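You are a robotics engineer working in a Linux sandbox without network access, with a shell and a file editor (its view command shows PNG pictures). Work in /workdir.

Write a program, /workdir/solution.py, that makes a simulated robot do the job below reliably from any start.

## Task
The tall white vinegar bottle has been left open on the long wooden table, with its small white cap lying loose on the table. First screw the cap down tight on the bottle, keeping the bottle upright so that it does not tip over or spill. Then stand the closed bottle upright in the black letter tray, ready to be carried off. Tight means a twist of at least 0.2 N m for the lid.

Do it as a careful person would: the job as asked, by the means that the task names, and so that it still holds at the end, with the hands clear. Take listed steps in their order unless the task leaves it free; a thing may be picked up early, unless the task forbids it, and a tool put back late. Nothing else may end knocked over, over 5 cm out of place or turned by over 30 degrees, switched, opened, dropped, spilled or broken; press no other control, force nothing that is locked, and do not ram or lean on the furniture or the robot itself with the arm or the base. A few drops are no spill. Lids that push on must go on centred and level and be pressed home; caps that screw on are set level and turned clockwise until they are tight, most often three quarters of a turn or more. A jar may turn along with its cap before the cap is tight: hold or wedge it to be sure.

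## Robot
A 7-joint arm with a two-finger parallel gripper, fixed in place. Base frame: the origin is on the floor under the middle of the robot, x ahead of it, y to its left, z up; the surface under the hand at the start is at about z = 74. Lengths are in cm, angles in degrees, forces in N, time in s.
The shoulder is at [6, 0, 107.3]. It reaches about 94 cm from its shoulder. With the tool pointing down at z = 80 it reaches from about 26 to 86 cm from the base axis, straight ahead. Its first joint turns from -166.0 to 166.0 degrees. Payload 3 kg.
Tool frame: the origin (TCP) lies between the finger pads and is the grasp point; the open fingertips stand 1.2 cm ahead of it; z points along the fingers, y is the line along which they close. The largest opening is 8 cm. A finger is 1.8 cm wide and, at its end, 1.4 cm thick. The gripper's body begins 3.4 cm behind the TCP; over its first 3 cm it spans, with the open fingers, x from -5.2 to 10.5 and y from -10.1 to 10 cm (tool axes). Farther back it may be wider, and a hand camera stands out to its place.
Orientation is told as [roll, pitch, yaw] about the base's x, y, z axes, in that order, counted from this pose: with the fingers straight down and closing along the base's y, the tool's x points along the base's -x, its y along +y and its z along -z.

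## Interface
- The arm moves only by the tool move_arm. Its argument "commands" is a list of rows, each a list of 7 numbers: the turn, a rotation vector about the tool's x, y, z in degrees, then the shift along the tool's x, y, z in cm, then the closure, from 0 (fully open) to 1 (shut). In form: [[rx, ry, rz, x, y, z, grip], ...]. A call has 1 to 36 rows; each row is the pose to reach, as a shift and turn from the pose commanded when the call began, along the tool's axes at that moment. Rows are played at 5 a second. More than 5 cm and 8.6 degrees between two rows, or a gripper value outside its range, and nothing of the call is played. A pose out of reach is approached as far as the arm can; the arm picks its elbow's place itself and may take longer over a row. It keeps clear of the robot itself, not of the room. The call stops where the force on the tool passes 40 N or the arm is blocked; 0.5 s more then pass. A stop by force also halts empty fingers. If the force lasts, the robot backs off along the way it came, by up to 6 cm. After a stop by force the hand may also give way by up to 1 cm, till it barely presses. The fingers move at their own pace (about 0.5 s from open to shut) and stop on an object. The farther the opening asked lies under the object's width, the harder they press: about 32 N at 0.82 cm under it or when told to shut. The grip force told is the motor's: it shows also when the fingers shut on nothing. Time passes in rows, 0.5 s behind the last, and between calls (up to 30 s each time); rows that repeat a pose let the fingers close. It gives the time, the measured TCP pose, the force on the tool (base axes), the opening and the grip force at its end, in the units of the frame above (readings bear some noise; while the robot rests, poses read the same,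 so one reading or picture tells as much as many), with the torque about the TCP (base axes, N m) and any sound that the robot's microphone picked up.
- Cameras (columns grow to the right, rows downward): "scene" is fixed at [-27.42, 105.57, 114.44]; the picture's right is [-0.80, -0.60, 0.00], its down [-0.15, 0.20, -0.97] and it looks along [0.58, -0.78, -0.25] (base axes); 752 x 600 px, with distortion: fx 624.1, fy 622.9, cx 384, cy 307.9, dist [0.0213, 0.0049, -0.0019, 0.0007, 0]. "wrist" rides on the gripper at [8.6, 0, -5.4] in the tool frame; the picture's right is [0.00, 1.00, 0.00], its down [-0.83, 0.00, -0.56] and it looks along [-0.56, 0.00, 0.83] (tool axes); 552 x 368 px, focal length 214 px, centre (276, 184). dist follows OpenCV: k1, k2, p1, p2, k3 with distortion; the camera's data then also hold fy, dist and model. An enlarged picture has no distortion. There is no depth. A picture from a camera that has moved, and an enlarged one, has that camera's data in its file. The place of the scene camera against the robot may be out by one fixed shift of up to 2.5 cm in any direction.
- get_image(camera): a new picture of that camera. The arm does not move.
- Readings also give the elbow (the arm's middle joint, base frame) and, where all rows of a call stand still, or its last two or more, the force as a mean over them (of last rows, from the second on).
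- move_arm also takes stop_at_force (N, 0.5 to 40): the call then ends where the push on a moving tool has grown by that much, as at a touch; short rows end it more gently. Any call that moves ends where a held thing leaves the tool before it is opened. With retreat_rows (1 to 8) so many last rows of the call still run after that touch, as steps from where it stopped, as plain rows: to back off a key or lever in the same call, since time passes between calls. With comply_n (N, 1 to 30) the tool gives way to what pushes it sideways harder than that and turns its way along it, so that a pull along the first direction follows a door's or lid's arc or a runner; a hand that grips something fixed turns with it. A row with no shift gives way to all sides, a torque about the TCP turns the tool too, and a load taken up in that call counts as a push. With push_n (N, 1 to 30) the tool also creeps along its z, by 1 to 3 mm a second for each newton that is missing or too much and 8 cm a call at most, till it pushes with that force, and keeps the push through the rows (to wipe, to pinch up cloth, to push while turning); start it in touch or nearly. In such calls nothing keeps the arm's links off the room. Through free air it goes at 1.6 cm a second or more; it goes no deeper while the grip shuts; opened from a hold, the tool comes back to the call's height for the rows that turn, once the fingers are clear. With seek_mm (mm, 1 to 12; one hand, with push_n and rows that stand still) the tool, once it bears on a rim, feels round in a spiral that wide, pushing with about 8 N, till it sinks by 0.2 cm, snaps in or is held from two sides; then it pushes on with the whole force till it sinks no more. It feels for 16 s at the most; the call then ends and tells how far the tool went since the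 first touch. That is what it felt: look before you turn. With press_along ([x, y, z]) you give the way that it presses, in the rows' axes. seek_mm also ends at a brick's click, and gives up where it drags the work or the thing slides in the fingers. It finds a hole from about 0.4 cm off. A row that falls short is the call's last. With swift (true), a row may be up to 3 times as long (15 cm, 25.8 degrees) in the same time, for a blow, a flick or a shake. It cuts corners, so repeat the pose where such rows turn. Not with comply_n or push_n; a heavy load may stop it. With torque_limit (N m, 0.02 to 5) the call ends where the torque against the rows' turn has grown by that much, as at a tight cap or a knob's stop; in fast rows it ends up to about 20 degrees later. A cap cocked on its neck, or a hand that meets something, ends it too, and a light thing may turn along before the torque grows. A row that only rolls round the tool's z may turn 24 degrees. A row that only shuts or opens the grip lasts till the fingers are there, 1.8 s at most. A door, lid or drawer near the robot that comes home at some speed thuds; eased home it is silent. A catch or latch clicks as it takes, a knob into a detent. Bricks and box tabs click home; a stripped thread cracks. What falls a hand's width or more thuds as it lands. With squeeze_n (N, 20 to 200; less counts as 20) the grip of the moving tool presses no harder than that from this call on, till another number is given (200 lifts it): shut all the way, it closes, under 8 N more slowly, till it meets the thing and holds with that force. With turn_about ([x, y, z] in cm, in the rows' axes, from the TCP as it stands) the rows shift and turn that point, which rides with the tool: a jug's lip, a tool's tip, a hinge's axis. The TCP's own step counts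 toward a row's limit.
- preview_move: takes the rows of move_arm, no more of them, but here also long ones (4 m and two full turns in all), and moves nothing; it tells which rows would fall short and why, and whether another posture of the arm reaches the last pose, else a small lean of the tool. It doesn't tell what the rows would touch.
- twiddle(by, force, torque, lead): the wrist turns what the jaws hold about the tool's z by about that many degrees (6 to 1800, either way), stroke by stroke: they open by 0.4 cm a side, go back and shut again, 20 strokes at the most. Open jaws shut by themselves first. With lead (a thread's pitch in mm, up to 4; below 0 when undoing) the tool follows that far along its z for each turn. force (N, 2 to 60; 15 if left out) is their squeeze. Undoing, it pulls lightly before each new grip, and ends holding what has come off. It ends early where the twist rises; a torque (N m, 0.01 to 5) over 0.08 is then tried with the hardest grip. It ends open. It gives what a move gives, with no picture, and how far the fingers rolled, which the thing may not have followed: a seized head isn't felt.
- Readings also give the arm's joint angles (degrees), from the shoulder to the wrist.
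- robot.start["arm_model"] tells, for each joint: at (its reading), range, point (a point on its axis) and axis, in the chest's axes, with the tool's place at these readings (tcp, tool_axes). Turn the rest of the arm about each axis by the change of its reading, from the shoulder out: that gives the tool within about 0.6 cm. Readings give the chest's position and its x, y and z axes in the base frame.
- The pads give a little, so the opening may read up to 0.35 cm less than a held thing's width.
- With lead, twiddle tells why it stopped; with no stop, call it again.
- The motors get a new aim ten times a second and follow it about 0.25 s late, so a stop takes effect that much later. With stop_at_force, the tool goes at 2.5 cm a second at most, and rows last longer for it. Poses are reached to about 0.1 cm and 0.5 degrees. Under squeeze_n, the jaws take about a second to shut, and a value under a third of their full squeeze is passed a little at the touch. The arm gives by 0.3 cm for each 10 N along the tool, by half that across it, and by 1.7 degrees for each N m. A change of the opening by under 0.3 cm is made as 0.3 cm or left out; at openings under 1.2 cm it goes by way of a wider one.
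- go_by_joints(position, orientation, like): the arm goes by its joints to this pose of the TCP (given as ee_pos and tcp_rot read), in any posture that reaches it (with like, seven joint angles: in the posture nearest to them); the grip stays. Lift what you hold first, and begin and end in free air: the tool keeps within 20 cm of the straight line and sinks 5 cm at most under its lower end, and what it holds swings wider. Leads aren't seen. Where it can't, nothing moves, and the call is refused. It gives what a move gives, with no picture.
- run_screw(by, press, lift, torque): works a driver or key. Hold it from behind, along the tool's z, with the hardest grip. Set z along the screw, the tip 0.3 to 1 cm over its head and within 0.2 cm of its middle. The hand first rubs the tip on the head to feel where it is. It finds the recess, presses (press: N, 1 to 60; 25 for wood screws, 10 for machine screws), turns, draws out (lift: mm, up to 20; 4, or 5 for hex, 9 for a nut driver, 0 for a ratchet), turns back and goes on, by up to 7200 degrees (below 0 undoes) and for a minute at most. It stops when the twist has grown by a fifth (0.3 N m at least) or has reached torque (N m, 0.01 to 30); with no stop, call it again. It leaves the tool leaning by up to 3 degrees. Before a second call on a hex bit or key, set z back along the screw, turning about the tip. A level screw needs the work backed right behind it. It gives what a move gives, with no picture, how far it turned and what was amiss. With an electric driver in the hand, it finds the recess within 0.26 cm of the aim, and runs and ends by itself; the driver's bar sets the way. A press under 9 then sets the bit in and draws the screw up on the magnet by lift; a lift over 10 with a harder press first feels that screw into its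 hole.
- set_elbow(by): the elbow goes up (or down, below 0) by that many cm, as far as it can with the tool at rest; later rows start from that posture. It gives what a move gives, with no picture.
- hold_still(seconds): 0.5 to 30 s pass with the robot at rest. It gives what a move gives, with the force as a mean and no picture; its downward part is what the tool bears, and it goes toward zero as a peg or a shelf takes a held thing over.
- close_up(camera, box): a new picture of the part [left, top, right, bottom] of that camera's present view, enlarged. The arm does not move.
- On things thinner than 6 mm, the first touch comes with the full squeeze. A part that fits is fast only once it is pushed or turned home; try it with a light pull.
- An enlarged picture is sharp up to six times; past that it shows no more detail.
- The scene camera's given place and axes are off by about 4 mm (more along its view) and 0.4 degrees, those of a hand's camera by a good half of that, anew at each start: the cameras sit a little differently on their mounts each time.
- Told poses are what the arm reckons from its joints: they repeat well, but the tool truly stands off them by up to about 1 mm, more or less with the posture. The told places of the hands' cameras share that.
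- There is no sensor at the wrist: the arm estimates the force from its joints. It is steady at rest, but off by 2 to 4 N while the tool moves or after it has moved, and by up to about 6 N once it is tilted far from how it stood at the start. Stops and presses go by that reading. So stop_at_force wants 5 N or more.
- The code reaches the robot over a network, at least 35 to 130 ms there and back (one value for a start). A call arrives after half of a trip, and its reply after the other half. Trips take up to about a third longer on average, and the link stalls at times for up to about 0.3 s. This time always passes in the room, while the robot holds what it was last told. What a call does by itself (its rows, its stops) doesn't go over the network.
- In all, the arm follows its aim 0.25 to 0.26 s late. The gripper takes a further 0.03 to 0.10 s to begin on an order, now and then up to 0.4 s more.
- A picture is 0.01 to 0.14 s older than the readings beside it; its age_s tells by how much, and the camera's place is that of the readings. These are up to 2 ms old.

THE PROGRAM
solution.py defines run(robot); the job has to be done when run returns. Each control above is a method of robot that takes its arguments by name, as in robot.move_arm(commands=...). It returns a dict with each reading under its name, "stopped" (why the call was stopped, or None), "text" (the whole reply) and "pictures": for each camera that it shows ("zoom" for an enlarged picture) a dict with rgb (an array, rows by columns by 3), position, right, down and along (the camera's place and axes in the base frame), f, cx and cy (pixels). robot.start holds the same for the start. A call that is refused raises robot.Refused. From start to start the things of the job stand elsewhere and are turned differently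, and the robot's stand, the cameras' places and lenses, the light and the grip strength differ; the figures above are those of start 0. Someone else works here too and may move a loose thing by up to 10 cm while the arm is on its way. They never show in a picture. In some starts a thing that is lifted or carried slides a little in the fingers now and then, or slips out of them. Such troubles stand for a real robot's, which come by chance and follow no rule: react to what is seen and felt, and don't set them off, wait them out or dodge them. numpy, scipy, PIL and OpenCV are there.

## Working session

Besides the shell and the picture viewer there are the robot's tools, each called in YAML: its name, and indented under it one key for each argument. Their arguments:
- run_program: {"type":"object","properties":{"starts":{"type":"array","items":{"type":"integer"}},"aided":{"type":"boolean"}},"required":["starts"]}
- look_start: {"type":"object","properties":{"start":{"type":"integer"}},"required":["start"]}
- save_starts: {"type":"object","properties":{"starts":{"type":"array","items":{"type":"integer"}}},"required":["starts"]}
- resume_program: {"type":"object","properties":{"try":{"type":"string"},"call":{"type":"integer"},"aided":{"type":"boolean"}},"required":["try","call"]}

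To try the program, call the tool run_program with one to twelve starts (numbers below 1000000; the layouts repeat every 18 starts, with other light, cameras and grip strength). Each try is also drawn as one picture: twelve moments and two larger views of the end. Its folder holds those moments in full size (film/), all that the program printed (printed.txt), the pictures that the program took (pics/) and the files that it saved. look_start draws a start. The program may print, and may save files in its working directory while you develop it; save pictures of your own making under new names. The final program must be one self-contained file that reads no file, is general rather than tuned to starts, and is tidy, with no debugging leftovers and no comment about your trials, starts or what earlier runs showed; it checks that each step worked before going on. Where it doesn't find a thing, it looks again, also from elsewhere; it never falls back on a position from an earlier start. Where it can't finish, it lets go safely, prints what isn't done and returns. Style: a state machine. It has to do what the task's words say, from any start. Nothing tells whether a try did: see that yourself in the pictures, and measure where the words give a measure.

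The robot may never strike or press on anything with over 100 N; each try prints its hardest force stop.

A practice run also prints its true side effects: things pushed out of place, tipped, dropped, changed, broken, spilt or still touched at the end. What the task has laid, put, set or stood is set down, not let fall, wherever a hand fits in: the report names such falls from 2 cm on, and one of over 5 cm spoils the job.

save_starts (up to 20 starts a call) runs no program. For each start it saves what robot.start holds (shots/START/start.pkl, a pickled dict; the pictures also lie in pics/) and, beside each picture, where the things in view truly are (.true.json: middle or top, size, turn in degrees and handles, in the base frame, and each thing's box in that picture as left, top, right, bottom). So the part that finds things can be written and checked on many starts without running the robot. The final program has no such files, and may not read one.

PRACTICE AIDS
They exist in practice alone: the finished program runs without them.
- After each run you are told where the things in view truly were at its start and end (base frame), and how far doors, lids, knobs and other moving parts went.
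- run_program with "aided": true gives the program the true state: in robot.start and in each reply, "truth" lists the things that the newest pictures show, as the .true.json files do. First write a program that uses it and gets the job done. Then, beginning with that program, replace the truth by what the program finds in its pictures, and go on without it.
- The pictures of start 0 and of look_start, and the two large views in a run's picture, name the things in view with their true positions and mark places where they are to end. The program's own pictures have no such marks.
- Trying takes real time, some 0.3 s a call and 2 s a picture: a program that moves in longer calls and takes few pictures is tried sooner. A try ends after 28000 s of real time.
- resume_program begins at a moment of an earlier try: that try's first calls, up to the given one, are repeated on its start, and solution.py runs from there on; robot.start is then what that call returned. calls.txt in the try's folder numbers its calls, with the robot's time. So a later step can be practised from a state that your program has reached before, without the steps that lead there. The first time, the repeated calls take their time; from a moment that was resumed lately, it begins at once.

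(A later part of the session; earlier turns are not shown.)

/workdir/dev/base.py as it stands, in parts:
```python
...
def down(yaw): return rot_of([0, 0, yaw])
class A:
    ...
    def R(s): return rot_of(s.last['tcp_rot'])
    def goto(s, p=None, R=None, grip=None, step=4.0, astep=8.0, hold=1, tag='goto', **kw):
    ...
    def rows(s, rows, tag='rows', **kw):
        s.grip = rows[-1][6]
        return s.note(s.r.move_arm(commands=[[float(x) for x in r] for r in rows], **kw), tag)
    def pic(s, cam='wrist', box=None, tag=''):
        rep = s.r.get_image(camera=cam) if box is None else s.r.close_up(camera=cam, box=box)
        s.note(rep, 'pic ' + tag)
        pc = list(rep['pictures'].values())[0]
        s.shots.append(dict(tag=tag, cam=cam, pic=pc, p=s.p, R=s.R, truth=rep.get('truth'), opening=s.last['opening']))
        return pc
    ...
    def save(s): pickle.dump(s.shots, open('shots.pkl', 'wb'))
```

resume_program:
  try: "003_start0"
  call: 43
  aided: true

```text
start 0: the program ran to its end; ended at 161 s after 92 calls; force stops 0; side effects: none; picture: runs/004_start0/film.png
truly, at the start (base frame, cm): white vinegar bottle middle [12.3, 34.1, 86.6], turned -58.0 degrees; outgoing tray middle [14.3, 64.5, 77.0], turned -45.0 degrees; lid middle [43.1, 17.7, 74.8], turned -45.0 degrees; contract middle [55.3, 27.0, 74.2], turned 43.0 degrees
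truly, at the end (base frame, cm): white vinegar bottle middle [12.1, 35.6, 86.6], turned -64.0 degrees; outgoing tray middle [14.3, 64.5, 77.0], turned -45.0 degrees; lid middle [12.1, 35.6, 98.8], turned -179.0 degrees; letter middle [29.1, 44.7, 74.1], turned -48.0 degrees
5, 25.4] F=[-1.2, -2.4, 29.6] M=[0.06, -0.28, 0.19] o=3.49 g=31.5 q7=37.1 stop=None pics=[]
    bottle yaw -49.0 rel -115.0 [12.6, 34.6, 86.6] [12.6, 34.6, 98.8] 0
[rows] t=139.1 p=[12.4, 34.46, 99.36] r=[0.5, -0.6, 10.4] F=[3.9, -0.4, 27.9] M=[0.08, 0.08, 0.19] o=3.49 g=31.9 q7=50.4 stop=None pics=[]
    bottle yaw -64.0 rel -115.0 [12.6, 34.5, 86.6] [12.6, 34.5, 98.8] 0
[hold] t=140.4 p=[12.41, 34.47, 99.36] r=[0.4, -0.6, 10.3] F=[4.2, -0.8, 28.4] M=[0.09, 0.14, 0.18] o=3.49 g=32.1 q7=50.5 stop=None pics=[]
     > mean force: [4.18, -0.73, 28.48]
[hold] t=143.0 p=[12.41, 34.47, 99.36] r=[0.4, -0.6, 10.3] F=[4.1, -0.8, 28.5] M=[0.1, 0.13, 0.16] o=3.49 g=32.0 q7=50.6 stop=None pics=[]
     > mean force: [4.16, -0.73, 28.41]
[rows] t=145.4 p=[12.41, 34.46, 99.36] r=[0.3, -0.4, 10.2] F=[1.5, -3.8, 1.2] M=[0.26, 0.23, 0.01] o=4.79 g=0.1 q7=50.5 stop=None pics=[]
     > mean force: [1.44, -3.59, 1.34]
[goto] t=147.6 p=[12.26, 33.89, 98.22] r=[0.1, 0.6, 59.8] F=[1.1, -1.1, 0.3] M=[0.1, 0.3, 0.01] o=4.79 g=0.0 q7=6.2 stop=None pics=[]
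[rows] t=149.0 p=[12.23, 33.91, 98.32] r=[-0.1, 0.6, 59.8] F=[1.7, -1.9, 4.8] M=[0.11, 0.32, -0.02] o=3.53 g=31.9 q7=6.4 stop=None pics=[]
     > mean force: [1.62, -1.81, 4.06]
[hold] t=150.6 p=[12.23, 33.91, 98.32] r=[-0.1, 0.6, 59.8] F=[1.8, -1.9, 4.7] M=[0.11, 0.31, 0.0] o=3.53 g=31.4 q7=6.4 stop=None pics=[]
     > mean force: [1.72, -1.83, 4.79]
[goto] t=152.8 p=[12.31, 34.13, 101.25] r=[0.1, 0.1, 60.2] F=[0.9, -0.6, -7.8] M=[-0.06, 0.2, -0.05] o=3.53 g=32.4 q7=5.8 stop=None pics=[]
[hold] t=154.4 p=[12.31, 34.12, 101.3] r=[0.1, 0.1, 60.2] F=[0.8, -0.7, -7.7] M=[-0.07, 0.19, -0.07] o=3.53 g=31.8 q7=5.8 stop=None pics=[]
     > mean force: [0.76, -0.7, -7.67]
    bottle yaw -65.0 rel -114.0 [12.7, 34.9, 89.6] [12.7, 34.7, 101.8] 1
[goto] t=156.2 p=[12.31, 34.07, 99.37] r=[0.1, 0.2, 59.7] F=[-0.7, -1.4, -5.3] M=[0.16, -0.04, 0.06] o=3.53 g=32.0 q7=6.3 stop=None pics=[]
[hold] t=157.8 p=[12.3, 34.07, 99.38] r=[0.1, 0.2, 59.7] F=[-0.7, -1.4, -5.3] M=[0.15, -0.03, 0.06] o=3.53 g=31.8 q7=6.3 stop=None pics=[]
     > mean force: [-0.69, -1.43, -5.3]
    bottle yaw -65.0 rel -115.0 [12.7, 34.9, 87.7] [12.7, 34.7, 99.9] 1
[rows] t=159.4 p=[12.3, 34.07, 99.38] r=[0.1, 0.2, 59.7] F=[-0.3, -3.1, 0.7] M=[0.4, -0.02, -0.07] o=6.44 g=0.1 q7=6.3 stop=None pics=[]
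     > mean force: [-0.44, -2.75, -0.03]
[goto] t=160.8 p=[12.29, 34.13, 107.42] r=[0.1, -0.1, 60.0] F=[-0.6, -0.4, 2.0] M=[0.11, 0.04, -0.18] o=6.44 g=0.0 q7=6.0 stop=None pics=[]
```

```bash
cd /workdir; cut -c1-170 runs/004_start0/printed.txt | sed "s/ stop=None pics=\[\]//"
```

```text
[start] t=47.0 p=[12.29, 34.15, 99.15] r=[0.1, -0.2, -19.8] F=[-0.6, -2.9, 10.7] M=[0.02, 0.16, -0.02] o=3.49 g=31.9 q7=77.6
[rows] t=48.8 p=[12.29, 34.14, 99.15] r=[0.1, -0.2, -19.9] F=[-0.2, -1.7, 0.6] M=[0.19, 0.04, -0.05] o=4.79 g=0.1 q7=77.7
     > mean force: [-0.17, -1.49, 0.75]
[goto] t=52.6 p=[12.32, 34.15, 99.01] r=[0.2, -0.1, 100.0] F=[1.2, -2.1, -0.7] M=[0.13, 0.19, -0.05] o=4.79 g=0.0 q7=-29.2
[goto] t=53.7 p=[12.32, 34.12, 99.39] r=[0.2, -0.1, 99.9] F=[0.3, -2.2, 0.2] M=[0.15, 0.1, -0.12] o=4.79 g=0.1 q7=-29.1
[rows] t=55.1 p=[12.29, 34.11, 99.38] r=[-0.1, -0.3, 99.9] F=[0.0, -0.6, -0.5] M=[0.0, -0.02, -0.06] o=3.46 g=31.7 q7=-29.0
     > mean force: [0.05, -0.64, -0.22]
[push 10] t=56.9 p=[12.27, 34.15, 99.39] r=[0.0, -0.3, 99.9] F=[1.1, -1.8, 9.6] M=[-0.1, 0.1, -0.12] o=3.46 g=31.9 q7=-29.0
     > mean force: [0.2, -2.29, 9.5]
    bottle yaw -92.0 rel -93.0 [12.3, 34.1, 86.7] [12.3, 34.1, 98.9] 0
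[rows] t=58.7 p=[12.3, 34.22, 99.39] r=[0.0, -0.5, 85.4] F=[-0.5, -1.3, 9.5] M=[0.01, 0.19, 0.01] o=3.46 g=32.7 q7=-16.0
    bottle yaw -106.0 rel -94.0 [12.3, 34.2, 86.6] [12.3, 34.2, 98.9] 0
[rows] t=60.4 p=[12.29, 34.23, 99.38] r=[-0.1, -0.5, 70.3] F=[1.7, -3.3, 8.5] M=[0.35, -0.05, 0.02] o=3.46 g=31.3 q7=-2.4
    bottle yaw -119.0 rel -95.0 [12.3, 34.2, 86.6] [12.3, 34.2, 98.9] 0
[rows] t=62.2 p=[12.32, 34.26, 99.39] r=[-0.2, -0.4, 55.0] F=[1.1, 0.4, 9.9] M=[0.03, 0.04, 0.1] o=3.46 g=32.1 q7=11.4
    bottle yaw -133.0 rel -97.0 [12.3, 34.3, 86.7] [12.3, 34.2, 98.9] 0
[rows] t=64.0 p=[12.31, 34.21, 99.38] r=[-0.4, -0.3, 40.3] F=[-0.5, -3.4, 12.6] M=[-0.21, -0.22, 0.06] o=3.46 g=31.7 q7=24.6
    bottle yaw -148.0 rel -97.0 [12.3, 34.2, 86.7] [12.3, 34.2, 98.9] 0
[rows] t=65.8 p=[12.31, 34.1, 99.37] r=[-0.4, -0.6, 25.2] F=[3.2, -1.9, 8.6] M=[-0.19, 0.03, 0.2] o=3.46 g=32.1 q7=37.9
    bottle yaw -161.0 rel -98.0 [12.3, 34.1, 86.7] [12.3, 34.1, 98.9] 0
[rows] t=67.5 p=[12.31, 34.12, 99.36] r=[-0.4, -0.5, 10.2] F=[2.2, -1.5, 8.4] M=[-0.26, -0.02, 0.1] o=3.46 g=32.2 q7=51.2
    bottle yaw -176.0 rel -98.0 [12.3, 34.1, 86.6] [12.3, 34.1, 98.9] 0
[hold] t=68.7 p=[12.31, 34.12, 99.36] r=[-0.4, -0.6, 10.1] F=[1.5, -1.3, 8.2] M=[-0.26, -0.05, 0.04] o=3.46 g=31.8 q7=51.3
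     > mean force: [1.56, -1.49, 8.6]
[hold] t=71.3 p=[12.3, 34.12, 99.36] r=[-0.4, -0.6, 9.8] F=[1.1, -1.2, 8.2] M=[-0.29, -0.09, -0.13] o=3.46 g=31.9 q7=51.6
     > mean force: [1.24, -1.42, 8.51]
[rows] t=73.2 p=[12.29, 34.12, 99.36] r=[-0.6, -0.6, 9.9] F=[-0.4, -0.2, -2.5] M=[0.0, 0.08, 0.02] o=4.86 g=0.1 q7=51.6
     > mean force: [-0.3, -0.18, -2.32]
[goto] t=76.4 p=[12.24, 34.15, 98.98] r=[0.6, -0.4, 100.2] F=[0.1, -1.9, 0.7] M=[0.16, 0.1, -0.06] o=4.86 g=0.0 q7=-30.0
[goto] t=77.4 p=[12.4, 34.12, 99.42] r=[-0.1, -0.3, 100.1] F=[-0.5, -0.3, -0.3] M=[-0.06, -0.02, -0.07] o=4.86 g=0.1 q7=-29.5
[rows] t=78.8 p=[12.38, 34.12, 99.4] r=[-0.2, -0.2, 100.1] F=[-1.2, -1.3, 0.5] M=[0.07, -0.07, -0.09] o=3.49 g=32.1 q7=-29.4
     > mean force: [-0.98, -1.14, 0.26]
[push 20] t=80.7 p=[12.35, 34.23, 99.41] r=[-0.3, -0.4, 100.1] F=[0.5, -4.7, 19.9] M=[-0.1, 0.03, -0.05] o=3.49 g=31.4 q7=-29.3
     > mean force: [0.05, -4.7, 17.56]
    bottle yaw -175.0 rel -99.0 [12.4, 34.2, 86.7] [12.3, 34.3, 98.9] 0
[rows] t=82.4 p=[12.42, 34.35, 99.39] r=[-0.1, -0.8, 85.1] F=[0.4, -1.9, 20.6] M=[0.04, -0.09, 0.16] o=3.49 g=31.9 q7=-16.1
    bottle yaw 172.0 rel -100.0 [12.4, 34.4, 86.6] [12.4, 34.4, 98.9] 0
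[rows] t=84.1 p=[12.38, 34.33, 99.39] r=[-0.1, -1.0, 70.6] F=[0.9, -1.9, 22.1] M=[-0.14, -0.05, 0.27] o=3.49 g=32.0 q7=-3.0
    bottle yaw 160.0 rel -103.0 [12.4, 34.3, 86.6] [12.4, 34.3, 98.9] 0
[rows] t=85.9 p=[12.46, 34.32, 99.38] r=[0.0, -1.0, 55.4] F=[1.6, -1.9, 19.0] M=[0.06, -0.05, 0.11] o=3.49 g=32.1 q7=10.6
    bottle yaw 146.0 rel -104.0 [12.5, 34.3, 86.6] [12.5, 34.3, 98.9] 0
[rows] t=87.6 p=[12.39, 34.34, 99.38] r=[0.1, -0.8, 40.3] F=[1.6, -0.2, 22.5] M=[-0.02, -0.08, 0.17] o=3.49 g=31.4 q7=24.2
    bottle yaw 134.0 rel -107.0 [12.4, 34.4, 86.6] [12.4, 34.4, 98.9] 0
[rows] t=89.5 p=[12.45, 34.32, 99.37] r=[0.1, -0.7, 25.3] F=[3.8, -3.3, 23.6] M=[0.1, 0.12, 0.12] o=3.49 g=32.2 q7=37.4
    bottle yaw 120.0 rel -108.0 [12.5, 34.3, 86.6] [12.5, 34.3, 98.9] 0
[rows] t=91.3 p=[12.47, 34.31, 99.37] r=[0.2, -0.5, 10.2] F=[1.3, -0.8, 18.8] M=[0.1, -0.24, 0.16] o=3.49 g=31.7 q7=50.7
    bottle yaw 105.0 rel -108.0 [12.5, 34.3, 86.7] [12.5, 34.3, 98.9] 0
[hold] t=92.5 p=[12.47, 34.31, 99.37] r=[0.2, -0.5, 10.1] F=[1.2, -0.7, 18.9] M=[0.09, -0.23, 0.15] o=3.49 g=32.0 q7=50.8
     > mean force: [1.15, -0.82, 18.87]
[hold] t=95.1 p=[12.47, 34.3, 99.37] r=[0.2, -0.5, 10.1] F=[1.2, -0.9, 18.9] M=[0.1, -0.22, 0.13] o=3.49 g=32.0 q7=50.8
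     > mean force: [1.17, -0.87, 18.89]
[rows] t=97.0 p=[12.49, 34.28, 99.35] r=[0.1, -0.4, 10.0] F=[-1.1, -0.4, 0.8] M=[0.12, -0.07, 0.06] o=4.79 g=0.0 q7=50.8
     > mean force: [-1.08, -0.44, 0.99]
[goto] t=100.2 p=[12.15, 33.99, 98.66] r=[0.3, -0.2, 100.1] F=[-0.5, -0.7, 1.1] M=[0.06, 0.05, -0.03] o=4.79 g=0.0 q7=-29.7
[goto] t=101.2 p=[12.37, 34.17, 99.37] r=[0.2, -0.2, 100.0] F=[-0.7, -1.8, 0.7] M=[0.14, 0.02, -0.04] o=4.79 g=0.1 q7=-29.8
[rows] t=102.6 p=[12.38, 34.17, 99.36] r=[0.3, 0.1, 100.0] F=[0.3, -2.3, 0.9] M=[0.16, 0.16, 0.01] o=3.46 g=32.1 q7=-29.7
     > mean force: [-0.14, -2.28, 0.95]
[push 30] t=104.5 p=[12.38, 34.35, 99.37] r=[0.0, -0.4, 100.0] F=[0.4, -6.7, 29.3] M=[0.08, 0.13, -0.01] o=3.46 g=32.0 q7=-29.6
     > mean force: [0.57, -6.2, 25.3]
    bottle yaw 105.0 rel -108.0 [12.4, 34.4, 86.7] [12.3, 34.5, 98.9] 0
[rows] t=106.2 p=[12.31, 34.52, 99.32] r=[0.1, -1.0, 85.3] F=[-4.3, -0.2, 28.9] M=[0.14, 0.07, 0.12] o=3.46 g=32.3 q7=-16.5
    bottle yaw 91.0 rel -108.0 [12.3, 34.7, 86.7] [12.3, 34.7, 98.9] 0
[rows] t=108.0 p=[12.33, 34.48, 99.24] r=[-0.1, -0.9, 70.5] F=[-1.8, -3.6, 30.6] M=[0.21, 0.17, 0.2] o=3.46 g=32.1 q7=-2.9
    bottle yaw 76.0 rel -107.0 [12.4, 34.6, 86.6] [12.4, 34.6, 98.9] 0
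[rows] t=109.7 p=[12.4, 34.48, 99.14] r=[0.2, -0.8, 55.7] F=[1.0, -0.3, 28.4] M=[0.06, -0.2, 0.17] o=3.46 g=31.8 q7=10.2
    bottle yaw 63.0 rel -108.0 [12.5, 34.6, 86.6] [12.5, 34.6, 98.9] 0
[rows] t=111.5 p=[12.38, 34.44, 99.13] r=[0.1, -0.6, 40.5] F=[0.5, 0.8, 29.8] M=[-0.03, -0.15, 0.19] o=3.46 g=32.3 q7=24.0
    bottle yaw 50.0 rel -110.0 [12.5, 34.6, 86.6] [12.5, 34.5, 98.9] 0
[rows] t=113.2 p=[12.43, 34.42, 99.15] r=[0.1, -0.7, 25.3] F=[1.6, -1.1, 28.2] M=[-0.15, 0.02, 0.09] o=3.46 g=32.2 q7=37.5
    bottle yaw 36.0 rel -111.0 [12.5, 34.5, 86.6] [12.5, 34.5, 98.8] 0
[rows] t=115.0 p=[12.4, 34.4, 99.14] r=[0.1, -0.6, 10.5] F=[-0.9, -5.1, 33.0] M=[-0.02, 0.05, 0.26] o=3.46 g=31.7 q7=50.7
    bottle yaw 23.0 rel -113.0 [12.5, 34.4, 86.6] [12.5, 34.4, 98.8] 0
[hold] t=116.2 p=[12.4, 34.4, 99.14] r=[0.1, -0.6, 10.5] F=[-0.8, -5.0, 33.3] M=[-0.05, 0.05, 0.25] o=3.46 g=31.9 q7=50.7
     > mean force: [-0.69, -4.99, 33.31]
[hold] t=118.8 p=[12.39, 34.4, 99.14] r=[0.1, -0.6, 10.4] F=[0.5, -5.8, 33.4] M=[-0.04, 0.06, 0.29] o=3.46 g=31.6 q7=50.8
     > mean force: [-0.1, -5.41, 33.32]
[rows] t=121.1 p=[12.41, 34.4, 99.15] r=[0.1, -0.6, 10.4] F=[-0.9, -1.4, 0.9] M=[0.06, 0.02, 0.06] o=4.75 g=0.0 q7=50.8
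     > mean force: [-0.81, -1.43, 1.11]
[goto] t=124.3 p=[12.16, 33.89, 98.09] r=[0.5, -0.1, 99.5] F=[-0.2, -1.0, 0.1] M=[0.07, 0.12, 0.03] o=4.75 g=0.1 q7=-29.6
[goto] t=125.3 p=[12.37, 34.15, 99.4] r=[0.3, 0.4, 99.9] F=[0.3, -0.7, 0.5] M=[0.0, 0.16, -0.03] o=4.75 g=0.0 q7=-29.7
[rows] t=126.7 p=[12.36, 34.16, 99.39] r=[0.0, 0.2, 99.8] F=[0.4, -1.3, 0.0] M=[0.11, 0.05, -0.02] o=3.49 g=31.8 q7=-29.5
     > mean force: [0.29, -1.14, 0.32]
[push 30] t=128.5 p=[12.43, 34.36, 99.4] r=[-0.2, -0.4, 99.8] F=[2.0, -4.8, 30.4] M=[-0.02, 0.15, -0.01] o=3.49 g=31.7 q7=-29.5
     > mean force: [1.34, -3.97, 25.16]
    bottle yaw 23.0 rel -113.0 [12.4, 34.5, 86.7] [12.4, 34.6, 98.9] 0
[rows] t=130.3 p=[12.35, 34.61, 99.36] r=[-0.1, -0.8, 85.1] F=[0.4, 3.1, 26.3] M=[0.2, 0.26, 0.14] o=3.49 g=31.7 q7=-16.2
    bottle yaw 8.0 rel -113.0 [12.4, 34.8, 86.7] [12.4, 34.8, 98.8] 0
[rows] t=132.2 p=[12.38, 34.56, 99.35] r=[0.1, -0.9, 70.4] F=[1.6, 1.6, 29.1] M=[0.32, 0.07, 0.17] o=3.49 g=32.1 q7=-3.1
    bottle yaw -5.0 rel -115.0 [12.5, 34.8, 86.6] [12.5, 34.8, 98.8] 0
[rows] t=133.9 p=[12.43, 34.48, 99.38] r=[0.2, -0.8, 55.5] F=[2.9, -0.4, 28.4] M=[0.21, 0.0, 0.21] o=3.49 g=31.8 q7=10.1
    bottle yaw -20.0 rel -114.0 [12.6, 34.7, 86.6] [12.6, 34.7, 98.8] 0
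[rows] t=135.7 p=[12.39, 34.48, 99.38] r=[0.3, -0.7, 40.3] F=[-1.0, -0.7, 29.8] M=[0.12, 0.09, 0.26] o=3.49 g=32.0 q7=23.8
    bottle yaw -35.0 rel -114.0 [12.6, 34.6, 86.6] [12.6, 34.6, 98.8] 0
[rows] t=137.4 p=[12.36, 34.51, 99.36] r=[0.3, -0.5, 25.4] F=[-1.2, -2.4, 29.6] M=[0.06, -0.28, 0.19] o=3.49 g=31.5 q7=37.1
    bottle yaw -49.0 rel -115.0 [12.6, 34.6, 86.6] [12.6, 34.6, 98.8] 0
[rows] t=139.1 p=[12.4, 34.46, 99.36] r=[0.5, -0.6, 10.4] F=[3.9, -0.4, 27.9] M=[0.08, 0.08, 0.19] o=3.49 g=31.9 q7=50.4
    bottle yaw -64.0 rel -115.0 [12.6, 34.5, 86.6] [12.6, 34.5, 98.8] 0
[hold] t=140.4 p=[12.41, 34.47, 99.36] r=[0.4, -0.6, 10.3] F=[4.2, -0.8, 28.4] M=[0.09, 0.14, 0.18] o=3.49 g=32.1 q7=50.5
     > mean force: [4.18, -0.73, 28.48]
[hold] t=143.0 p=[12.41, 34.47, 99.36] r=[0.4, -0.6, 10.3] F=[4.1, -0.8, 28.5] M=[0.1, 0.13, 0.16] o=3.49 g=32.0 q7=50.6
     > mean force: [4.16, -0.73, 28.41]
[rows] t=145.4 p=[12.41, 34.46, 99.36] r=[0.3, -0.4, 10.2] F=[1.5, -3.8, 1.2] M=[0.26, 0.23, 0.01] o=4.79 g=0.1 q7=50.5
     > mean force: [1.44, -3.59, 1.34]
[goto] t=147.6 p=[12.26, 33.89, 98.22] r=[0.1, 0.6, 59.8] F=[1.1, -1.1, 0.3] M=[0.1, 0.3, 0.01] o=4.79 g=0.0 q7=6.2
[rows] t=149.0 p=[12.23, 33.91, 98.32] r=[-0.1, 0.6, 59.8] F=[1.7, -1.9, 4.8] M=[0.11, 0.32, -0.02] o=3.53 g=31.9 q7=6.4
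     > mean force: [1.62, -1.81, 4.06]
[hold] t=150.6 p=[12.23, 33.91, 98.32] r=[-0.1, 0.6, 59.8] F=[1.8, -1.9, 4.7] M=[0.11, 0.31, 0.0] o=3.53 g=31.4 q7=6.4
     > mean force: [1.72, -1.83, 4.79]
[goto] t=152.8 p=[12.31, 34.13, 101.25] r=[0.1, 0.1, 60.2] F=[0.9, -0.6, -7.8] M=[-0.06, 0.2, -0.05] o=3.53 g=32.4 q7=5.8
[hold] t=154.4 p=[12.31, 34.12, 101.3] r=[0.1, 0.1, 60.2] F=[0.8, -0.7, -7.7] M=[-0.07, 0.19, -0.07] o=3.53 g=31.8 q7=5.8
     > mean force: [0.76, -0.7, -7.67]
    bottle yaw -65.0 rel -114.0 [12.7, 34.9, 89.6] [12.7, 34.7, 101.8] 1
[goto] t=156.2 p=[12.31, 34.07, 99.37] r=[0.1, 0.2, 59.7] F=[-0.7, -1.4, -5.3] M=[0.16, -0.04, 0.06] o=3.53 g=32.0 q7=6.3
[hold] t=157.8 p=[12.3, 34.07, 99.38] r=[0.1, 0.2, 59.7] F=[-0.7, -1.4, -5.3] M=[0.15, -0.03, 0.06] o=3.53 g=31.8 q7=6.3
     > mean force: [-0.69, -1.43, -5.3]
    bottle yaw -65.0 rel -115.0 [12.7, 34.9, 87.7] [12.7, 34.7, 99.9] 1
[rows] t=159.4 p=[12.3, 34.07, 99.38] r=[0.1, 0.2, 59.7] F=[-0.3, -3.1, 0.7] M=[0.4, -0.02, -0.07] o=6.44 g=0.1 q7=6.3
     > mean force: [-0.44, -2.75, -0.03]
[goto] t=160.8 p=[12.29, 34.13, 107.42] r=[0.1, -0.1, 60.0] F=[-0.6, -0.4, 2.0] M=[0.11, 0.04, -0.18] o=6.44 g=0.0 q7=6.0
```

```bash
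cd /workdir; grep -n "" runs/004_start0/calls.txt | sed -n 43,50p | tr '\n' ';'; cat > dev/e4.py <<'EOF'
def run(robot):
    a = A(robot); a.grip = 1
    def rel():
        a.pic('scene', [420, 220, 520, 460]); b = a.truth['white vinegar bottle']; l = a.truth['lid']
        print('    bottle yaw', b['yaw'], 'rel', (l['yaw'] - b['yaw'] + 180) % 360 - 180, b['centre'], l['centre'], b['tilt'])
    def regrip(yaw=150, z=99.4):
        a.rows([[0, 0, 0, 0, 0, 0, 1]] * 6, push_n=1, tag='unload')
        p = a.p; p[2] = z
        a.rows([[0, 0, 0, 0, 0, 0, 0.3]] * 3)
        a.goto([12.3, 34.15, z], down(60), astep=8)
        a.goto([12.3, 34.15, z], down(yaw), astep=8)
        rel(); b = a.truth['lid']['centre']
        a.goto([b[0], b[1], z], down(yaw), astep=8)
        a.rows([[0, 0, 0, 0, 0, 0, 1]] * 3, squeeze_n=200)
    print(robot.preview_move(commands=[[0, 0, 0, 0, 0, -1, 1]])['text'])
    regrip()
    a.rows([[0, 0, 0, 0, 0, 0, 1]] * 6, push_n=30, tag='push')
    for lim in (0.1, 0.15, 0.2, 0.25, 0.3, 0.35, 0.4):
        a.rows([[0, 0, 1 * k, 0, 0, 0, 1] for k in range(1, 21)], push_n=30, torque_limit=lim, tag=f'lim {lim}')
        rel()
        a.rows([[0, 0, -0.3, 0, 0, 0, 1]] * 3, push_n=30, tag='relax')
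    regrip()
    a.rows([[0, 0, 0, 0, 0, 0, 1]] * 6, push_n=30, tag='push')
    a.rows([[0, 0, 20 * k, 0, 0, 0, 1] for k in range(1, 10)], push_n=30, tag='fast'); rel()
    regrip()
    a.rows([[0, 0, 0, 0, 0, 0, 1]] * 6, push_n=30, tag='push')
    a.rows([[0, 0, 5 * k, 0, 0, 0, 1] for k in range(1, 37)], push_n=30, tag='mid'); rel()
    regrip()
    a.rows([[0, 0, 0, 0, 0, 0, 0.3]] * 3)
    for lim in (0.05, 0.1, 0.1, 0.15, 0.15, 0.2, 0.2):
        a.rows([[0, 0, 1 * k, 0, 0, 0, 0.3] for k in range(1, 21)], torque_limit=lim, tag=f'free lim {lim}')
        a.rows([[0, 0, -0.3, 0, 0, 0, 0.3]] * 3, tag='relax')
    a.save()
EOF
cat dev/base.py dev/e4.py > solution.py
```

```text
43:43 47.0 s move_arm;44:44 48.8 s move_arm;45:45 52.6 s move_arm;46:46 53.7 s move_arm;47:47 55.1 s move_arm;48:48 56.9 s move_arm;49:49 57.0 s close_up;50:50 58.7 s move_arm;
```

resume_program:
  try: "003_start0"
  call: 43
  aided: true

```text
start 0: the program ran to its end; ended at 196 s after 72 calls; force stops 0; side effects: none; picture: runs/005_start0/film.png
truly, at the start (base frame, cm): white vinegar bottle middle [12.3, 34.1, 86.6], turned -58.0 degrees; outgoing tray middle [14.3, 64.5, 77.0], turned -45.0 degrees; lid middle [43.1, 17.7, 74.8], turned -45.0 degrees; contract middle [55.3, 27.0, 74.2], turned 43.0 degrees
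truly, at the end (base frame, cm): white vinegar bottle middle [12.5, 35.3, 86.6], turned -162.0 degrees; outgoing tray middle [14.3, 64.5, 77.0], turned -45.0 degrees; lid middle [12.5, 35.3, 98.8], turned 84.0 degrees; letter middle [29.1, 44.7, 74.1], turned -48.0 degrees; letter middle [39.4, 54.9, 74.1], turned -43.0 degrees
unt asked; the commanded pose is now the measured one pics=[]
     > stopped in row 11: the torque grew by the amount asked; the commanded pose is now the measured one
[relax] t=159.5 p=[12.36, 35.33, 99.41] r=[0.1, -0.3, 140.9] F=[0.1, -1.2, -0.2] M=[0.0, 0.02, -0.06] o=5.58 g=0.0 q7=-64.9 stop=None pics=[]
     > mean force: [0.1, -1.1, 0.22]
[free lim 0.1] t=165.4 p=[12.36, 35.33, 99.42] r=[0.1, -0.3, 120.6] F=[-0.1, -2.2, 0.8] M=[0.17, -0.05, -0.1] o=5.58 g=0.1 q7=-46.5 stop=None pics=[]
[relax] t=166.6 p=[12.36, 35.33, 99.42] r=[0.1, -0.3, 121.0] F=[-0.3, -1.9, 1.3] M=[0.13, -0.03, -0.07] o=5.58 g=0.1 q7=-46.9 stop=None pics=[]
     > mean force: [-0.29, -1.86, 1.31]
[free lim 0.1] t=169.5 p=[12.35, 35.33, 99.42] r=[0.2, -0.3, 111.4] F=[0.7, -1.8, 0.3] M=[0.09, 0.18, -0.03] o=5.58 g=0.1 q7=-38.2 stop=stopped in row 11: the torque grew by the amount asked; the commanded pose is now the measured one pics=[]
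     > stopped in row 11: the torque grew by the amount asked; the commanded pose is now the measured one
[relax] t=170.7 p=[12.35, 35.32, 99.41] r=[0.2, -0.3, 111.4] F=[0.7, -1.8, 0.3] M=[0.09, 0.18, -0.02] o=5.58 g=0.1 q7=-38.2 stop=None pics=[]
     > mean force: [0.72, -1.91, 0.3]
[free lim 0.15] t=177.0 p=[12.35, 35.32, 99.38] r=[0.2, -0.2, 91.7] F=[0.4, -2.3, 0.5] M=[0.16, 0.14, 0.03] o=5.58 g=0.0 q7=-20.4 stop=None pics=[]
[relax] t=178.2 p=[12.36, 35.32, 99.38] r=[0.2, -0.2, 91.7] F=[0.4, -2.3, 0.6] M=[0.16, 0.14, 0.02] o=5.58 g=0.2 q7=-20.4 stop=None pics=[]
     > mean force: [0.36, -2.36, 0.6]
[free lim 0.15] t=182.8 p=[12.35, 35.33, 99.42] r=[0.2, -0.3, 72.0] F=[-0.8, -1.4, 0.1] M=[0.14, 0.0, -0.08] o=5.58 g=0.1 q7=-2.6 stop=None pics=[]
[relax] t=184.0 p=[12.35, 35.33, 99.42] r=[0.2, -0.3, 72.0] F=[-0.7, -1.4, 0.1] M=[0.13, 0.0, -0.08] o=5.58 g=0.0 q7=-2.6 stop=None pics=[]
     > mean force: [-0.8, -1.41, 0.13]
[free lim 0.2] t=188.6 p=[12.34, 35.31, 99.41] r=[0.4, 0.0, 52.2] F=[0.2, -0.8, 0.1] M=[0.02, 0.1, 0.04] o=5.58 g=0.1 q7=15.1 stop=None pics=[]
[relax] t=189.9 p=[12.34, 35.31, 99.41] r=[0.4, 0.0, 52.3] F=[0.2, -0.6, 0.2] M=[0.01, 0.1, 0.04] o=5.58 g=0.0 q7=15.0 stop=None pics=[]
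     > mean force: [0.27, -0.7, 0.14]
[free lim 0.2] t=194.5 p=[12.3, 35.28, 99.37] r=[0.4, 0.1, 32.3] F=[0.8, 0.3, 1.5] M=[0.01, 0.12, 0.02] o=5.58 g=0.1 q7=32.9 stop=None pics=[]
[relax] t=195.7 p=[12.31, 35.28, 99.37] r=[0.4, 0.1, 32.9] F=[0.6, 0.1, 1.5] M=[0.02, 0.08, 0.04] o=5.58 g=0.1 q7=32.4 stop=None pics=[]
     > mean force: [0.58, 0.11, 1.48]
```

```bash
cd /workdir; cut -c1-260 runs/005_start0/printed.txt | sed "s/ stop=.*//" | grep -v "mean force" | grep -v "^\[goto"
```

```text
[start] t=47.0 p=[12.29, 34.15, 99.15] r=[0.1, -0.2, -19.8] F=[-0.6, -2.9, 10.7] M=[0.02, 0.16, -0.02] o=3.49 g=31.9 q7=77.6
every row is in reach
[unload] t=48.9 p=[12.29, 34.14, 99.15] r=[0.1, -0.2, -19.8] F=[0.5, -1.3, 0.6] M=[0.12, 0.12, -0.05] o=3.49 g=32.2 q7=77.6
[rows] t=50.3 p=[12.29, 34.14, 99.15] r=[0.1, -0.2, -19.8] F=[0.2, -1.5, 0.5] M=[0.16, 0.09, -0.07] o=5.62 g=0.0 q7=77.6
    bottle yaw -92.0 rel -93.0 [12.4, 34.1, 86.6] [12.4, 34.1, 98.9] 0
[rows] t=58.9 p=[12.42, 34.13, 99.38] r=[0.1, 0.0, 150.1] F=[1.4, -1.6, 2.4] M=[0.1, 0.08, 0.13] o=3.46 g=32.2 q7=-74.3
[push] t=60.8 p=[12.45, 34.18, 99.38] r=[0.1, 0.0, 150.2] F=[-0.9, -7.9, 28.2] M=[-0.04, 0.12, 0.1] o=3.46 g=32.1 q7=-74.4
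[lim 0.1] t=61.8 p=[12.46, 34.21, 99.41] r=[0.0, 0.0, 149.5] F=[1.0, -2.2, 2.5] M=[-0.07, 0.21, 0.11] o=3.46 g=31.7 q7=-73.8
     > stopped in row 2: the torque grew by the amount asked; the commanded pose is now the measured one
    bottle yaw -92.0 rel -94.0 [12.4, 34.2, 86.7] [12.4, 34.2, 98.9] 0
[relax] t=63.1 p=[12.5, 34.4, 99.4] r=[0.0, 0.0, 149.9] F=[-0.7, -6.7, 29.5] M=[-0.24, 0.15, 0.01] o=3.46 g=32.1 q7=-74.1
[lim 0.15] t=65.3 p=[12.47, 34.42, 99.38] r=[-0.2, -0.1, 146.9] F=[-1.5, -3.5, 2.4] M=[0.12, 0.06, 0.02] o=3.46 g=32.2 q7=-71.4
     > stopped in row 4: the torque grew by the amount asked; the commanded pose is now the measured one
    bottle yaw -95.0 rel -93.0 [12.4, 34.4, 86.7] [12.4, 34.4, 98.9] 0
[relax] t=66.6 p=[12.46, 34.58, 99.39] r=[-0.1, -0.1, 146.9] F=[-2.2, -8.1, 29.5] M=[-0.15, 0.1, -0.03] o=3.46 g=32.0 q7=-71.4
[lim 0.2] t=74.0 p=[12.49, 34.87, 99.33] r=[-0.8, -0.6, 127.6] F=[-2.4, 1.9, 27.3] M=[-0.04, 0.06, 0.08] o=3.46 g=31.9 q7=-53.9
    bottle yaw -113.0 rel -93.0 [12.4, 35.0, 86.7] [12.5, 34.9, 98.9] 0
[relax] t=75.4 p=[12.45, 34.88, 99.32] r=[-0.8, -0.7, 127.4] F=[-2.6, 2.8, 31.0] M=[-0.1, -0.05, 0.02] o=3.46 g=32.0 q7=-53.7
[lim 0.25] t=82.0 p=[12.53, 34.73, 99.22] r=[-0.4, -0.7, 107.8] F=[-4.6, -4.3, 29.1] M=[0.24, -0.04, 0.09] o=3.46 g=31.7 q7=-36.2
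    bottle yaw -131.0 rel -95.0 [12.5, 34.7, 86.7] [12.5, 34.7, 98.9] 0
[relax] t=83.3 p=[12.5, 34.71, 99.21] r=[-0.5, -0.9, 107.8] F=[-2.6, -4.2, 28.0] M=[0.24, -0.01, 0.03] o=3.46 g=32.5 q7=-36.2
[lim 0.3] t=89.6 p=[12.6, 34.81, 99.19] r=[-0.2, -1.2, 94.1] F=[2.3, -1.8, 3.7] M=[0.14, 0.23, 0.04] o=3.46 g=32.5 q7=-24.1
     > stopped in row 15: the torque grew by the amount asked; the commanded pose is now the measured one
    bottle yaw -138.0 rel -101.0 [12.6, 34.9, 86.7] [12.6, 34.8, 98.9] 0
[relax] t=91.0 p=[12.65, 35.03, 99.21] r=[-0.3, -1.3, 94.2] F=[1.1, -7.5, 28.1] M=[0.16, 0.27, 0.04] o=3.46 g=31.9 q7=-24.1
[lim 0.35] t=96.4 p=[12.68, 35.17, 99.15] r=[-0.1, -1.9, 74.8] F=[2.3, 1.8, 28.1] M=[0.05, -0.05, 0.24] o=3.46 g=31.9 q7=-6.5
    bottle yaw -157.0 rel -101.0 [12.7, 35.2, 86.6] [12.7, 35.2, 98.9] 0
[relax] t=97.7 p=[12.68, 35.17, 99.14] r=[-0.1, -1.9, 74.7] F=[1.9, 0.6, 29.5] M=[0.08, -0.06, 0.21] o=3.46 g=31.8 q7=-6.4
[lim 0.4] t=103.2 p=[12.68, 35.15, 99.13] r=[0.3, -1.8, 55.1] F=[3.1, -0.7, 32.5] M=[-0.06, -0.11, 0.34] o=3.46 g=32.1 q7=11.3
    bottle yaw -172.0 rel -106.0 [12.7, 35.2, 86.6] [12.7, 35.2, 98.9] 0
[relax] t=104.5 p=[12.68, 35.15, 99.13] r=[0.3, -1.7, 55.1] F=[4.2, -2.0, 29.8] M=[0.01, -0.09, 0.14] o=3.46 g=32.0 q7=11.3
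[unload] t=106.3 p=[12.58, 34.88, 99.17] r=[0.4, -1.2, 55.1] F=[1.9, -0.2, -0.7] M=[0.25, -0.02, 0.11] o=3.46 g=32.3 q7=11.1
[rows] t=107.7 p=[12.59, 34.87, 99.15] r=[0.5, -0.7, 55.1] F=[1.3, -1.1, -0.1] M=[0.06, 0.24, 0.08] o=5.65 g=0.1 q7=10.9
    bottle yaw -172.0 rel -106.0 [12.7, 35.2, 86.6] [12.7, 35.2, 98.9] 0
[rows] t=114.5 p=[12.67, 35.15, 99.4] r=[-0.2, 0.2, 149.8] F=[-0.4, -1.5, -0.5] M=[0.1, -0.1, -0.06] o=3.49 g=32.3 q7=-73.7
[push] t=116.4 p=[12.67, 35.32, 99.41] r=[-0.4, 0.0, 149.9] F=[-0.6, -6.2, 29.0] M=[-0.13, 0.07, 0.05] o=3.49 g=31.7 q7=-73.9
[fast] t=119.1 p=[12.73, 35.43, 99.35] r=[0.4, -0.2, -29.7] F=[-3.2, -0.8, 29.4] M=[-0.28, 0.21, 0.21] o=3.49 g=32.0 q7=87.6
    bottle yaw 10.0 rel -107.0 [12.7, 35.5, 86.6] [12.7, 35.4, 98.9] 0
[unload] t=121.1 p=[12.7, 35.18, 99.38] r=[0.4, -0.1, -30.0] F=[0.4, 0.7, 1.0] M=[0.13, 0.26, -0.03] o=3.49 g=31.8 q7=87.6
[rows] t=122.5 p=[12.71, 35.2, 99.49] r=[-0.1, 0.1, -30.0] F=[0.0, 0.4, -0.1] M=[-0.1, 0.11, -0.03] o=5.58 g=0.1 q7=87.6
    bottle yaw 10.0 rel -107.0 [12.6, 35.3, 86.7] [12.5, 35.2, 98.9] 1
[rows] t=131.6 p=[12.51, 35.24, 99.43] r=[0.1, 0.3, 149.8] F=[0.8, -2.2, 4.6] M=[0.36, 0.03, 0.02] o=3.49 g=32.3 q7=-73.1
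[push] t=133.4 p=[12.65, 35.39, 99.36] r=[-0.2, 0.1, 149.8] F=[2.7, -7.3, 29.8] M=[0.31, 0.0, 0.02] o=3.49 g=32.0 q7=-73.2
[mid] t=141.3 p=[12.58, 35.4, 99.35] r=[0.2, -0.1, -29.6] F=[1.7, -5.1, 32.2] M=[-0.11, 0.18, 0.21] o=3.49 g=32.0 q7=88.3
    bottle yaw -162.0 rel -114.0 [12.5, 35.4, 86.6] [12.5, 35.4, 98.8] 0
[unload] t=143.2 p=[12.5, 35.21, 99.37] r=[0.2, 0.0, -30.0] F=[0.8, 0.0, 1.2] M=[0.14, 0.16, -0.05] o=3.49 g=32.0 q7=88.4
[rows] t=144.6 p=[12.52, 35.21, 99.49] r=[-0.2, 0.2, -30.0] F=[0.2, -0.2, 0.3] M=[-0.05, 0.05, -0.08] o=5.58 g=0.0 q7=88.3
    bottle yaw -162.0 rel -114.0 [12.5, 35.3, 86.7] [12.4, 35.3, 98.9] 0
[rows] t=153.6 p=[12.37, 35.32, 99.41] r=[0.1, -0.2, 150.3] F=[0.6, -0.6, -0.1] M=[0.12, 0.07, -0.15] o=3.49 g=32.6 q7=-73.4
[rows] t=155.1 p=[12.37, 35.32, 99.41] r=[0.1, -0.2, 150.3] F=[0.0, -2.0, 0.0] M=[0.14, 0.02, -0.15] o=5.58 g=0.0 q7=-73.4
[free lim 0.05] t=158.3 p=[12.36, 35.33, 99.41] r=[0.1, -0.3, 140.4] F=[0.4, -0.9, 1.0] M=[-0.04, 0.05, -0.06] o=5.58 g=0.0 q7=-64.4
     > stopped in row 11: the torque grew by the amount asked; the commanded pose is now the measured one
[relax] t=159.5 p=[12.36, 35.33, 99.41] r=[0.1, -0.3, 140.9] F=[0.1, -1.2, -0.2] M=[0.0, 0.02, -0.06] o=5.58 g=0.0 q7=-64.9
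[free lim 0.1] t=165.4 p=[12.36, 35.33, 99.42] r=[0.1, -0.3, 120.6] F=[-0.1, -2.2, 0.8] M=[0.17, -0.05, -0.1] o=5.58 g=0.1 q7=-46.5
[relax] t=166.6 p=[12.36, 35.33, 99.42] r=[0.1, -0.3, 121.0] F=[-0.3, -1.9, 1.3] M=[0.13, -0.03, -0.07] o=5.58 g=0.1 q7=-46.9
[free lim 0.1] t=169.5 p=[12.35, 35.33, 99.42] r=[0.2, -0.3, 111.4] F=[0.7, -1.8, 0.3] M=[0.09, 0.18, -0.03] o=5.58 g=0.1 q7=-38.2
     > stopped in row 11: the torque grew by the amount asked; the commanded pose is now the measured one
[relax] t=170.7 p=[12.35, 35.32, 99.41] r=[0.2, -0.3, 111.4] F=[0.7, -1.8, 0.3] M=[0.09, 0.18, -0.02] o=5.58 g=0.1 q7=-38.2
[free lim 0.15] t=177.0 p=[12.35, 35.32, 99.38] r=[0.2, -0.2, 91.7] F=[0.4, -2.3, 0.5] M=[0.16, 0.14, 0.03] o=5.58 g=0.0 q7=-20.4
[relax] t=178.2 p=[12.36, 35.32, 99.38] r=[0.2, -0.2, 91.7] F=[0.4, -2.3, 0.6] M=[0.16, 0.14, 0.02] o=5.58 g=0.2 q7=-20.4
[free lim 0.15] t=182.8 p=[12.35, 35.33, 99.42] r=[0.2, -0.3, 72.0] F=[-0.8, -1.4, 0.1] M=[0.14, 0.0, -0.08] o=5.58 g=0.1 q7=-2.6
[relax] t=184.0 p=[12.35, 35.33, 99.42] r=[0.2, -0.3, 72.0] F=[-0.7, -1.4, 0.1] M=[0.13, 0.0, -0.08] o=5.58 g=0.0 q7=-2.6
[free lim 0.2] t=188.6 p=[12.34, 35.31, 99.41] r=[0.4, 0.0, 52.2] F=[0.2, -0.8, 0.1] M=[0.02, 0.1, 0.04] o=5.58 g=0.1 q7=15.1
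[relax] t=189.9 p=[12.34, 35.31, 99.41] r=[0.4, 0.0, 52.3] F=[0.2, -0.6, 0.2] M=[0.01, 0.1, 0.04] o=5.58 g=0.0 q7=15.0
[free lim 0.2] t=194.5 p=[12.3, 35.28, 99.37] r=[0.4, 0.1, 32.3] F=[0.8, 0.3, 1.5] M=[0.01, 0.12, 0.02] o=5.58 g=0.1 q7=32.9
[relax] t=195.7 p=[12.31, 35.28, 99.37] r=[0.4, 0.1, 32.9] F=[0.6, 0.1, 1.5] M=[0.02, 0.08, 0.04] o=5.58 g=0.1 q7=32.4
```

```bash
cd /workdir; cat > dev/e5.py <<'EOF'
def run(robot):
    a = A(robot); a.grip = 1
    def rel():
        a.pic('scene', [420, 220, 520, 460]); b = a.truth['white vinegar bottle']; l = a.truth['lid']
        return f"yaw {b['yaw']} rel {(l['yaw'] - b['yaw'] + 180) % 360 - 180} {b['centre']} {l['centre']} {b['tilt']}"
    def regrip(yaw=150, z=99.4):
        a.rows([[0, 0, 0, 0, 0, 0, 1]] * 6, push_n=1, tag='unload')
        a.rows([[0, 0, 0, 0, 0, 0, 0.3]] * 3)
        p = a.p; p[2] = z
        a.goto(p, down(60), astep=8)
        a.goto(p, down(yaw), astep=8)
        rel(); b = a.truth['lid']['centre']
        a.goto([b[0], b[1], z], down(yaw), astep=8)
        a.rows([[0, 0, 0, 0, 0, 0, 1]] * 3, squeeze_n=200)
        p0 = a.p; f0 = np.array(a.last['force'])
        u = p0[:2] - [6, 0]; u = np.append(u / np.linalg.norm(u), 0)
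        d = a.R.T @ (-0.35 * u)
        a.rows([[0, 0, 0, d[0] * k / 4, d[1] * k / 4, 0.25 * k, 1] for k in range(1, 5)], tag='pre')
        a.rows([[0, 0, 0, 0, 0, 0, 1]] * 4, push_n=30, tag='push')
        print('RES push', a.p - p0, np.array(a.last['force']) - f0)
    def step(deg, n, back=True):
        a.rows([[0, 0, deg * k / n, 0, 0, 0, 1] for k in range(1, n + 1)], push_n=30)
        m1 = a.last['moment'][2]; f = a.last['force']
        m2 = m1
        if back:
            a.rows([[0, 0, -0.6, 0, 0, 0, 1]] * 2, push_n=30)
            m2 = a.last['moment'][2]
        print('RES', deg, f'M {m1} back {m2} diff {m1 - m2:.2f}', f, a.p, a.last['tcp_rot'], rel())
    regrip(170)
    for i in range(20): step(6, 4)
    for i in range(5): step(30, 12)
    for j in range(2):
        regrip(170)
        for i in range(8): step(30, 10, back=False)
    a.save()
EOF
cat dev/base.py dev/e5.py > solution.py
```

```text
(no output)
```

resume_program:
  try: "003_start0"
  call: 37
  aided: true

```text
start 0: the program ran to its end; ended at 203 s after 134 calls; force stops 0; side effects: vinegar/cap is still touched; picture: runs/006_start0/film.png
truly, at the start (base frame, cm): white vinegar bottle middle [12.3, 34.1, 86.6], turned -58.0 degrees; outgoing tray middle [14.3, 64.5, 77.0], turned -45.0 degrees; lid middle [43.1, 17.7, 74.8], turned -45.0 degrees; contract middle [55.3, 27.0, 74.2], turned 43.0 degrees
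truly, at the end (base frame, cm): white vinegar bottle middle [13.5, 32.1, 86.6], turned 174.0 degrees; outgoing tray middle [14.3, 64.5, 77.0], turned -45.0 degrees; lid middle [13.5, 32.1, 98.8], turned 60.0 degrees; letter middle [29.1, 44.7, 74.1], turned -48.0 degrees; letter middle [39.4, 54.9, 74.1], turned -43.0 degrees
8.8] M=[-0.01, 0.08, -0.14] o=3.46 g=32.0 q7=-98.8 stop=None pics=[]
     > mean force: [-2.25, -2.65, 28.68]
RES push [ 0.    0.   -0.01] [-1.8 -1.2 28.2]
[rows] t=183.9 p=[13.51, 32.21, 99.36] r=[-0.3, -0.2, 140.7] F=[-2.6, -1.5, 30.8] M=[0.15, 0.12, 0.2] o=3.46 g=32.0 q7=-72.7 stop=None pics=[]
RES 30 M 0.2 back 0.2 diff 0.00 [-2.6, -1.5, 30.8] [13.51 32.21 99.36] [-0.3, -0.2, 140.7] yaw 18.0 rel -114.0 [13.5, 32.2, 86.6] [13.5, 32.2, 98.8] 0
[rows] t=186.7 p=[13.55, 32.14, 99.19] r=[-0.4, -0.3, 110.3] F=[1.0, -1.9, 27.4] M=[0.11, 0.1, 0.07] o=3.46 g=31.7 q7=-45.8 stop=None pics=[]
RES 30 M 0.07 back 0.07 diff 0.00 [1.0, -1.9, 27.4] [13.55 32.14 99.19] [-0.4, -0.3, 110.3] yaw -8.0 rel -114.0 [13.6, 32.1, 86.6] [13.6, 32.1, 98.8] 0
[rows] t=189.4 p=[13.5, 32.23, 99.14] r=[-0.1, -0.4, 80.6] F=[0.6, -2.1, 32.0] M=[0.03, 0.25, 0.34] o=3.46 g=31.3 q7=-19.4 stop=None pics=[]
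RES 30 M 0.34 back 0.34 diff 0.00 [0.6, -2.1, 32.0] [13.5  32.23 99.14] [-0.1, -0.4, 80.6] yaw -36.0 rel -115.0 [13.5, 32.2, 86.6] [13.5, 32.2, 98.8] 0
[rows] t=192.2 p=[13.55, 32.2, 99.14] r=[0.1, -0.4, 50.7] F=[0.0, 0.2, 30.9] M=[-0.09, -0.02, 0.12] o=3.46 g=31.4 q7=6.8 stop=None pics=[]
RES 30 M 0.12 back 0.12 diff 0.00 [0.0, 0.2, 30.9] [13.55 32.2  99.14] [0.1, -0.4, 50.7] yaw -66.0 rel -114.0 [13.5, 32.2, 86.6] [13.5, 32.2, 98.8] 0
[rows] t=194.9 p=[13.52, 32.18, 99.14] r=[0.2, -0.3, 20.6] F=[1.0, -2.3, 29.5] M=[-0.03, 0.07, 0.28] o=3.46 g=31.7 q7=33.4 stop=None pics=[]
RES 30 M 0.28 back 0.28 diff 0.00 [1.0, -2.3, 29.5] [13.52 32.18 99.14] [0.2, -0.3, 20.6] yaw -96.0 rel -114.0 [13.5, 32.2, 86.6] [13.5, 32.2, 98.8] 0
[rows] t=197.7 p=[13.55, 32.1, 99.12] r=[0.2, -0.1, -9.7] F=[0.9, -3.4, 28.3] M=[-0.07, 0.28, 0.19] o=3.46 g=31.7 q7=59.9 stop=None pics=[]
RES 30 M 0.19 back 0.19 diff 0.00 [0.9, -3.4, 28.3] [13.55 32.1  99.12] [0.2, -0.1, -9.7] yaw -126.0 rel -114.0 [13.5, 32.1, 86.6] [13.5, 32.1, 98.8] 0
[rows] t=200.4 p=[13.51, 32.11, 99.12] r=[0.2, -0.1, -39.3] F=[-0.3, -2.4, 30.9] M=[-0.11, 0.37, 0.23] o=3.46 g=31.6 q7=86.0 stop=None pics=[]
RES 30 M 0.23 back 0.23 diff 0.00 [-0.3, -2.4, 30.9] [13.51 32.11 99.12] [0.2, -0.1, -39.3] yaw -155.0 rel -115.0 [13.5, 32.1, 86.6] [13.5, 32.1, 98.8] 0
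[rows] t=203.2 p=[13.51, 32.07, 99.12] r=[0.2, 0.2, -69.6] F=[1.6, -2.1, 28.8] M=[-0.36, 0.29, 0.24] o=3.46 g=31.4 q7=112.6 stop=None pics=[]
RES 30 M 0.24 back 0.24 diff 0.00 [1.6, -2.1, 28.8] [13.51 32.07 99.12] [0.2, 0.2, -69.6] yaw 174.0 rel -114.0 [13.5, 32.1, 86.6] [13.5, 32.1, 98.8] 0
```

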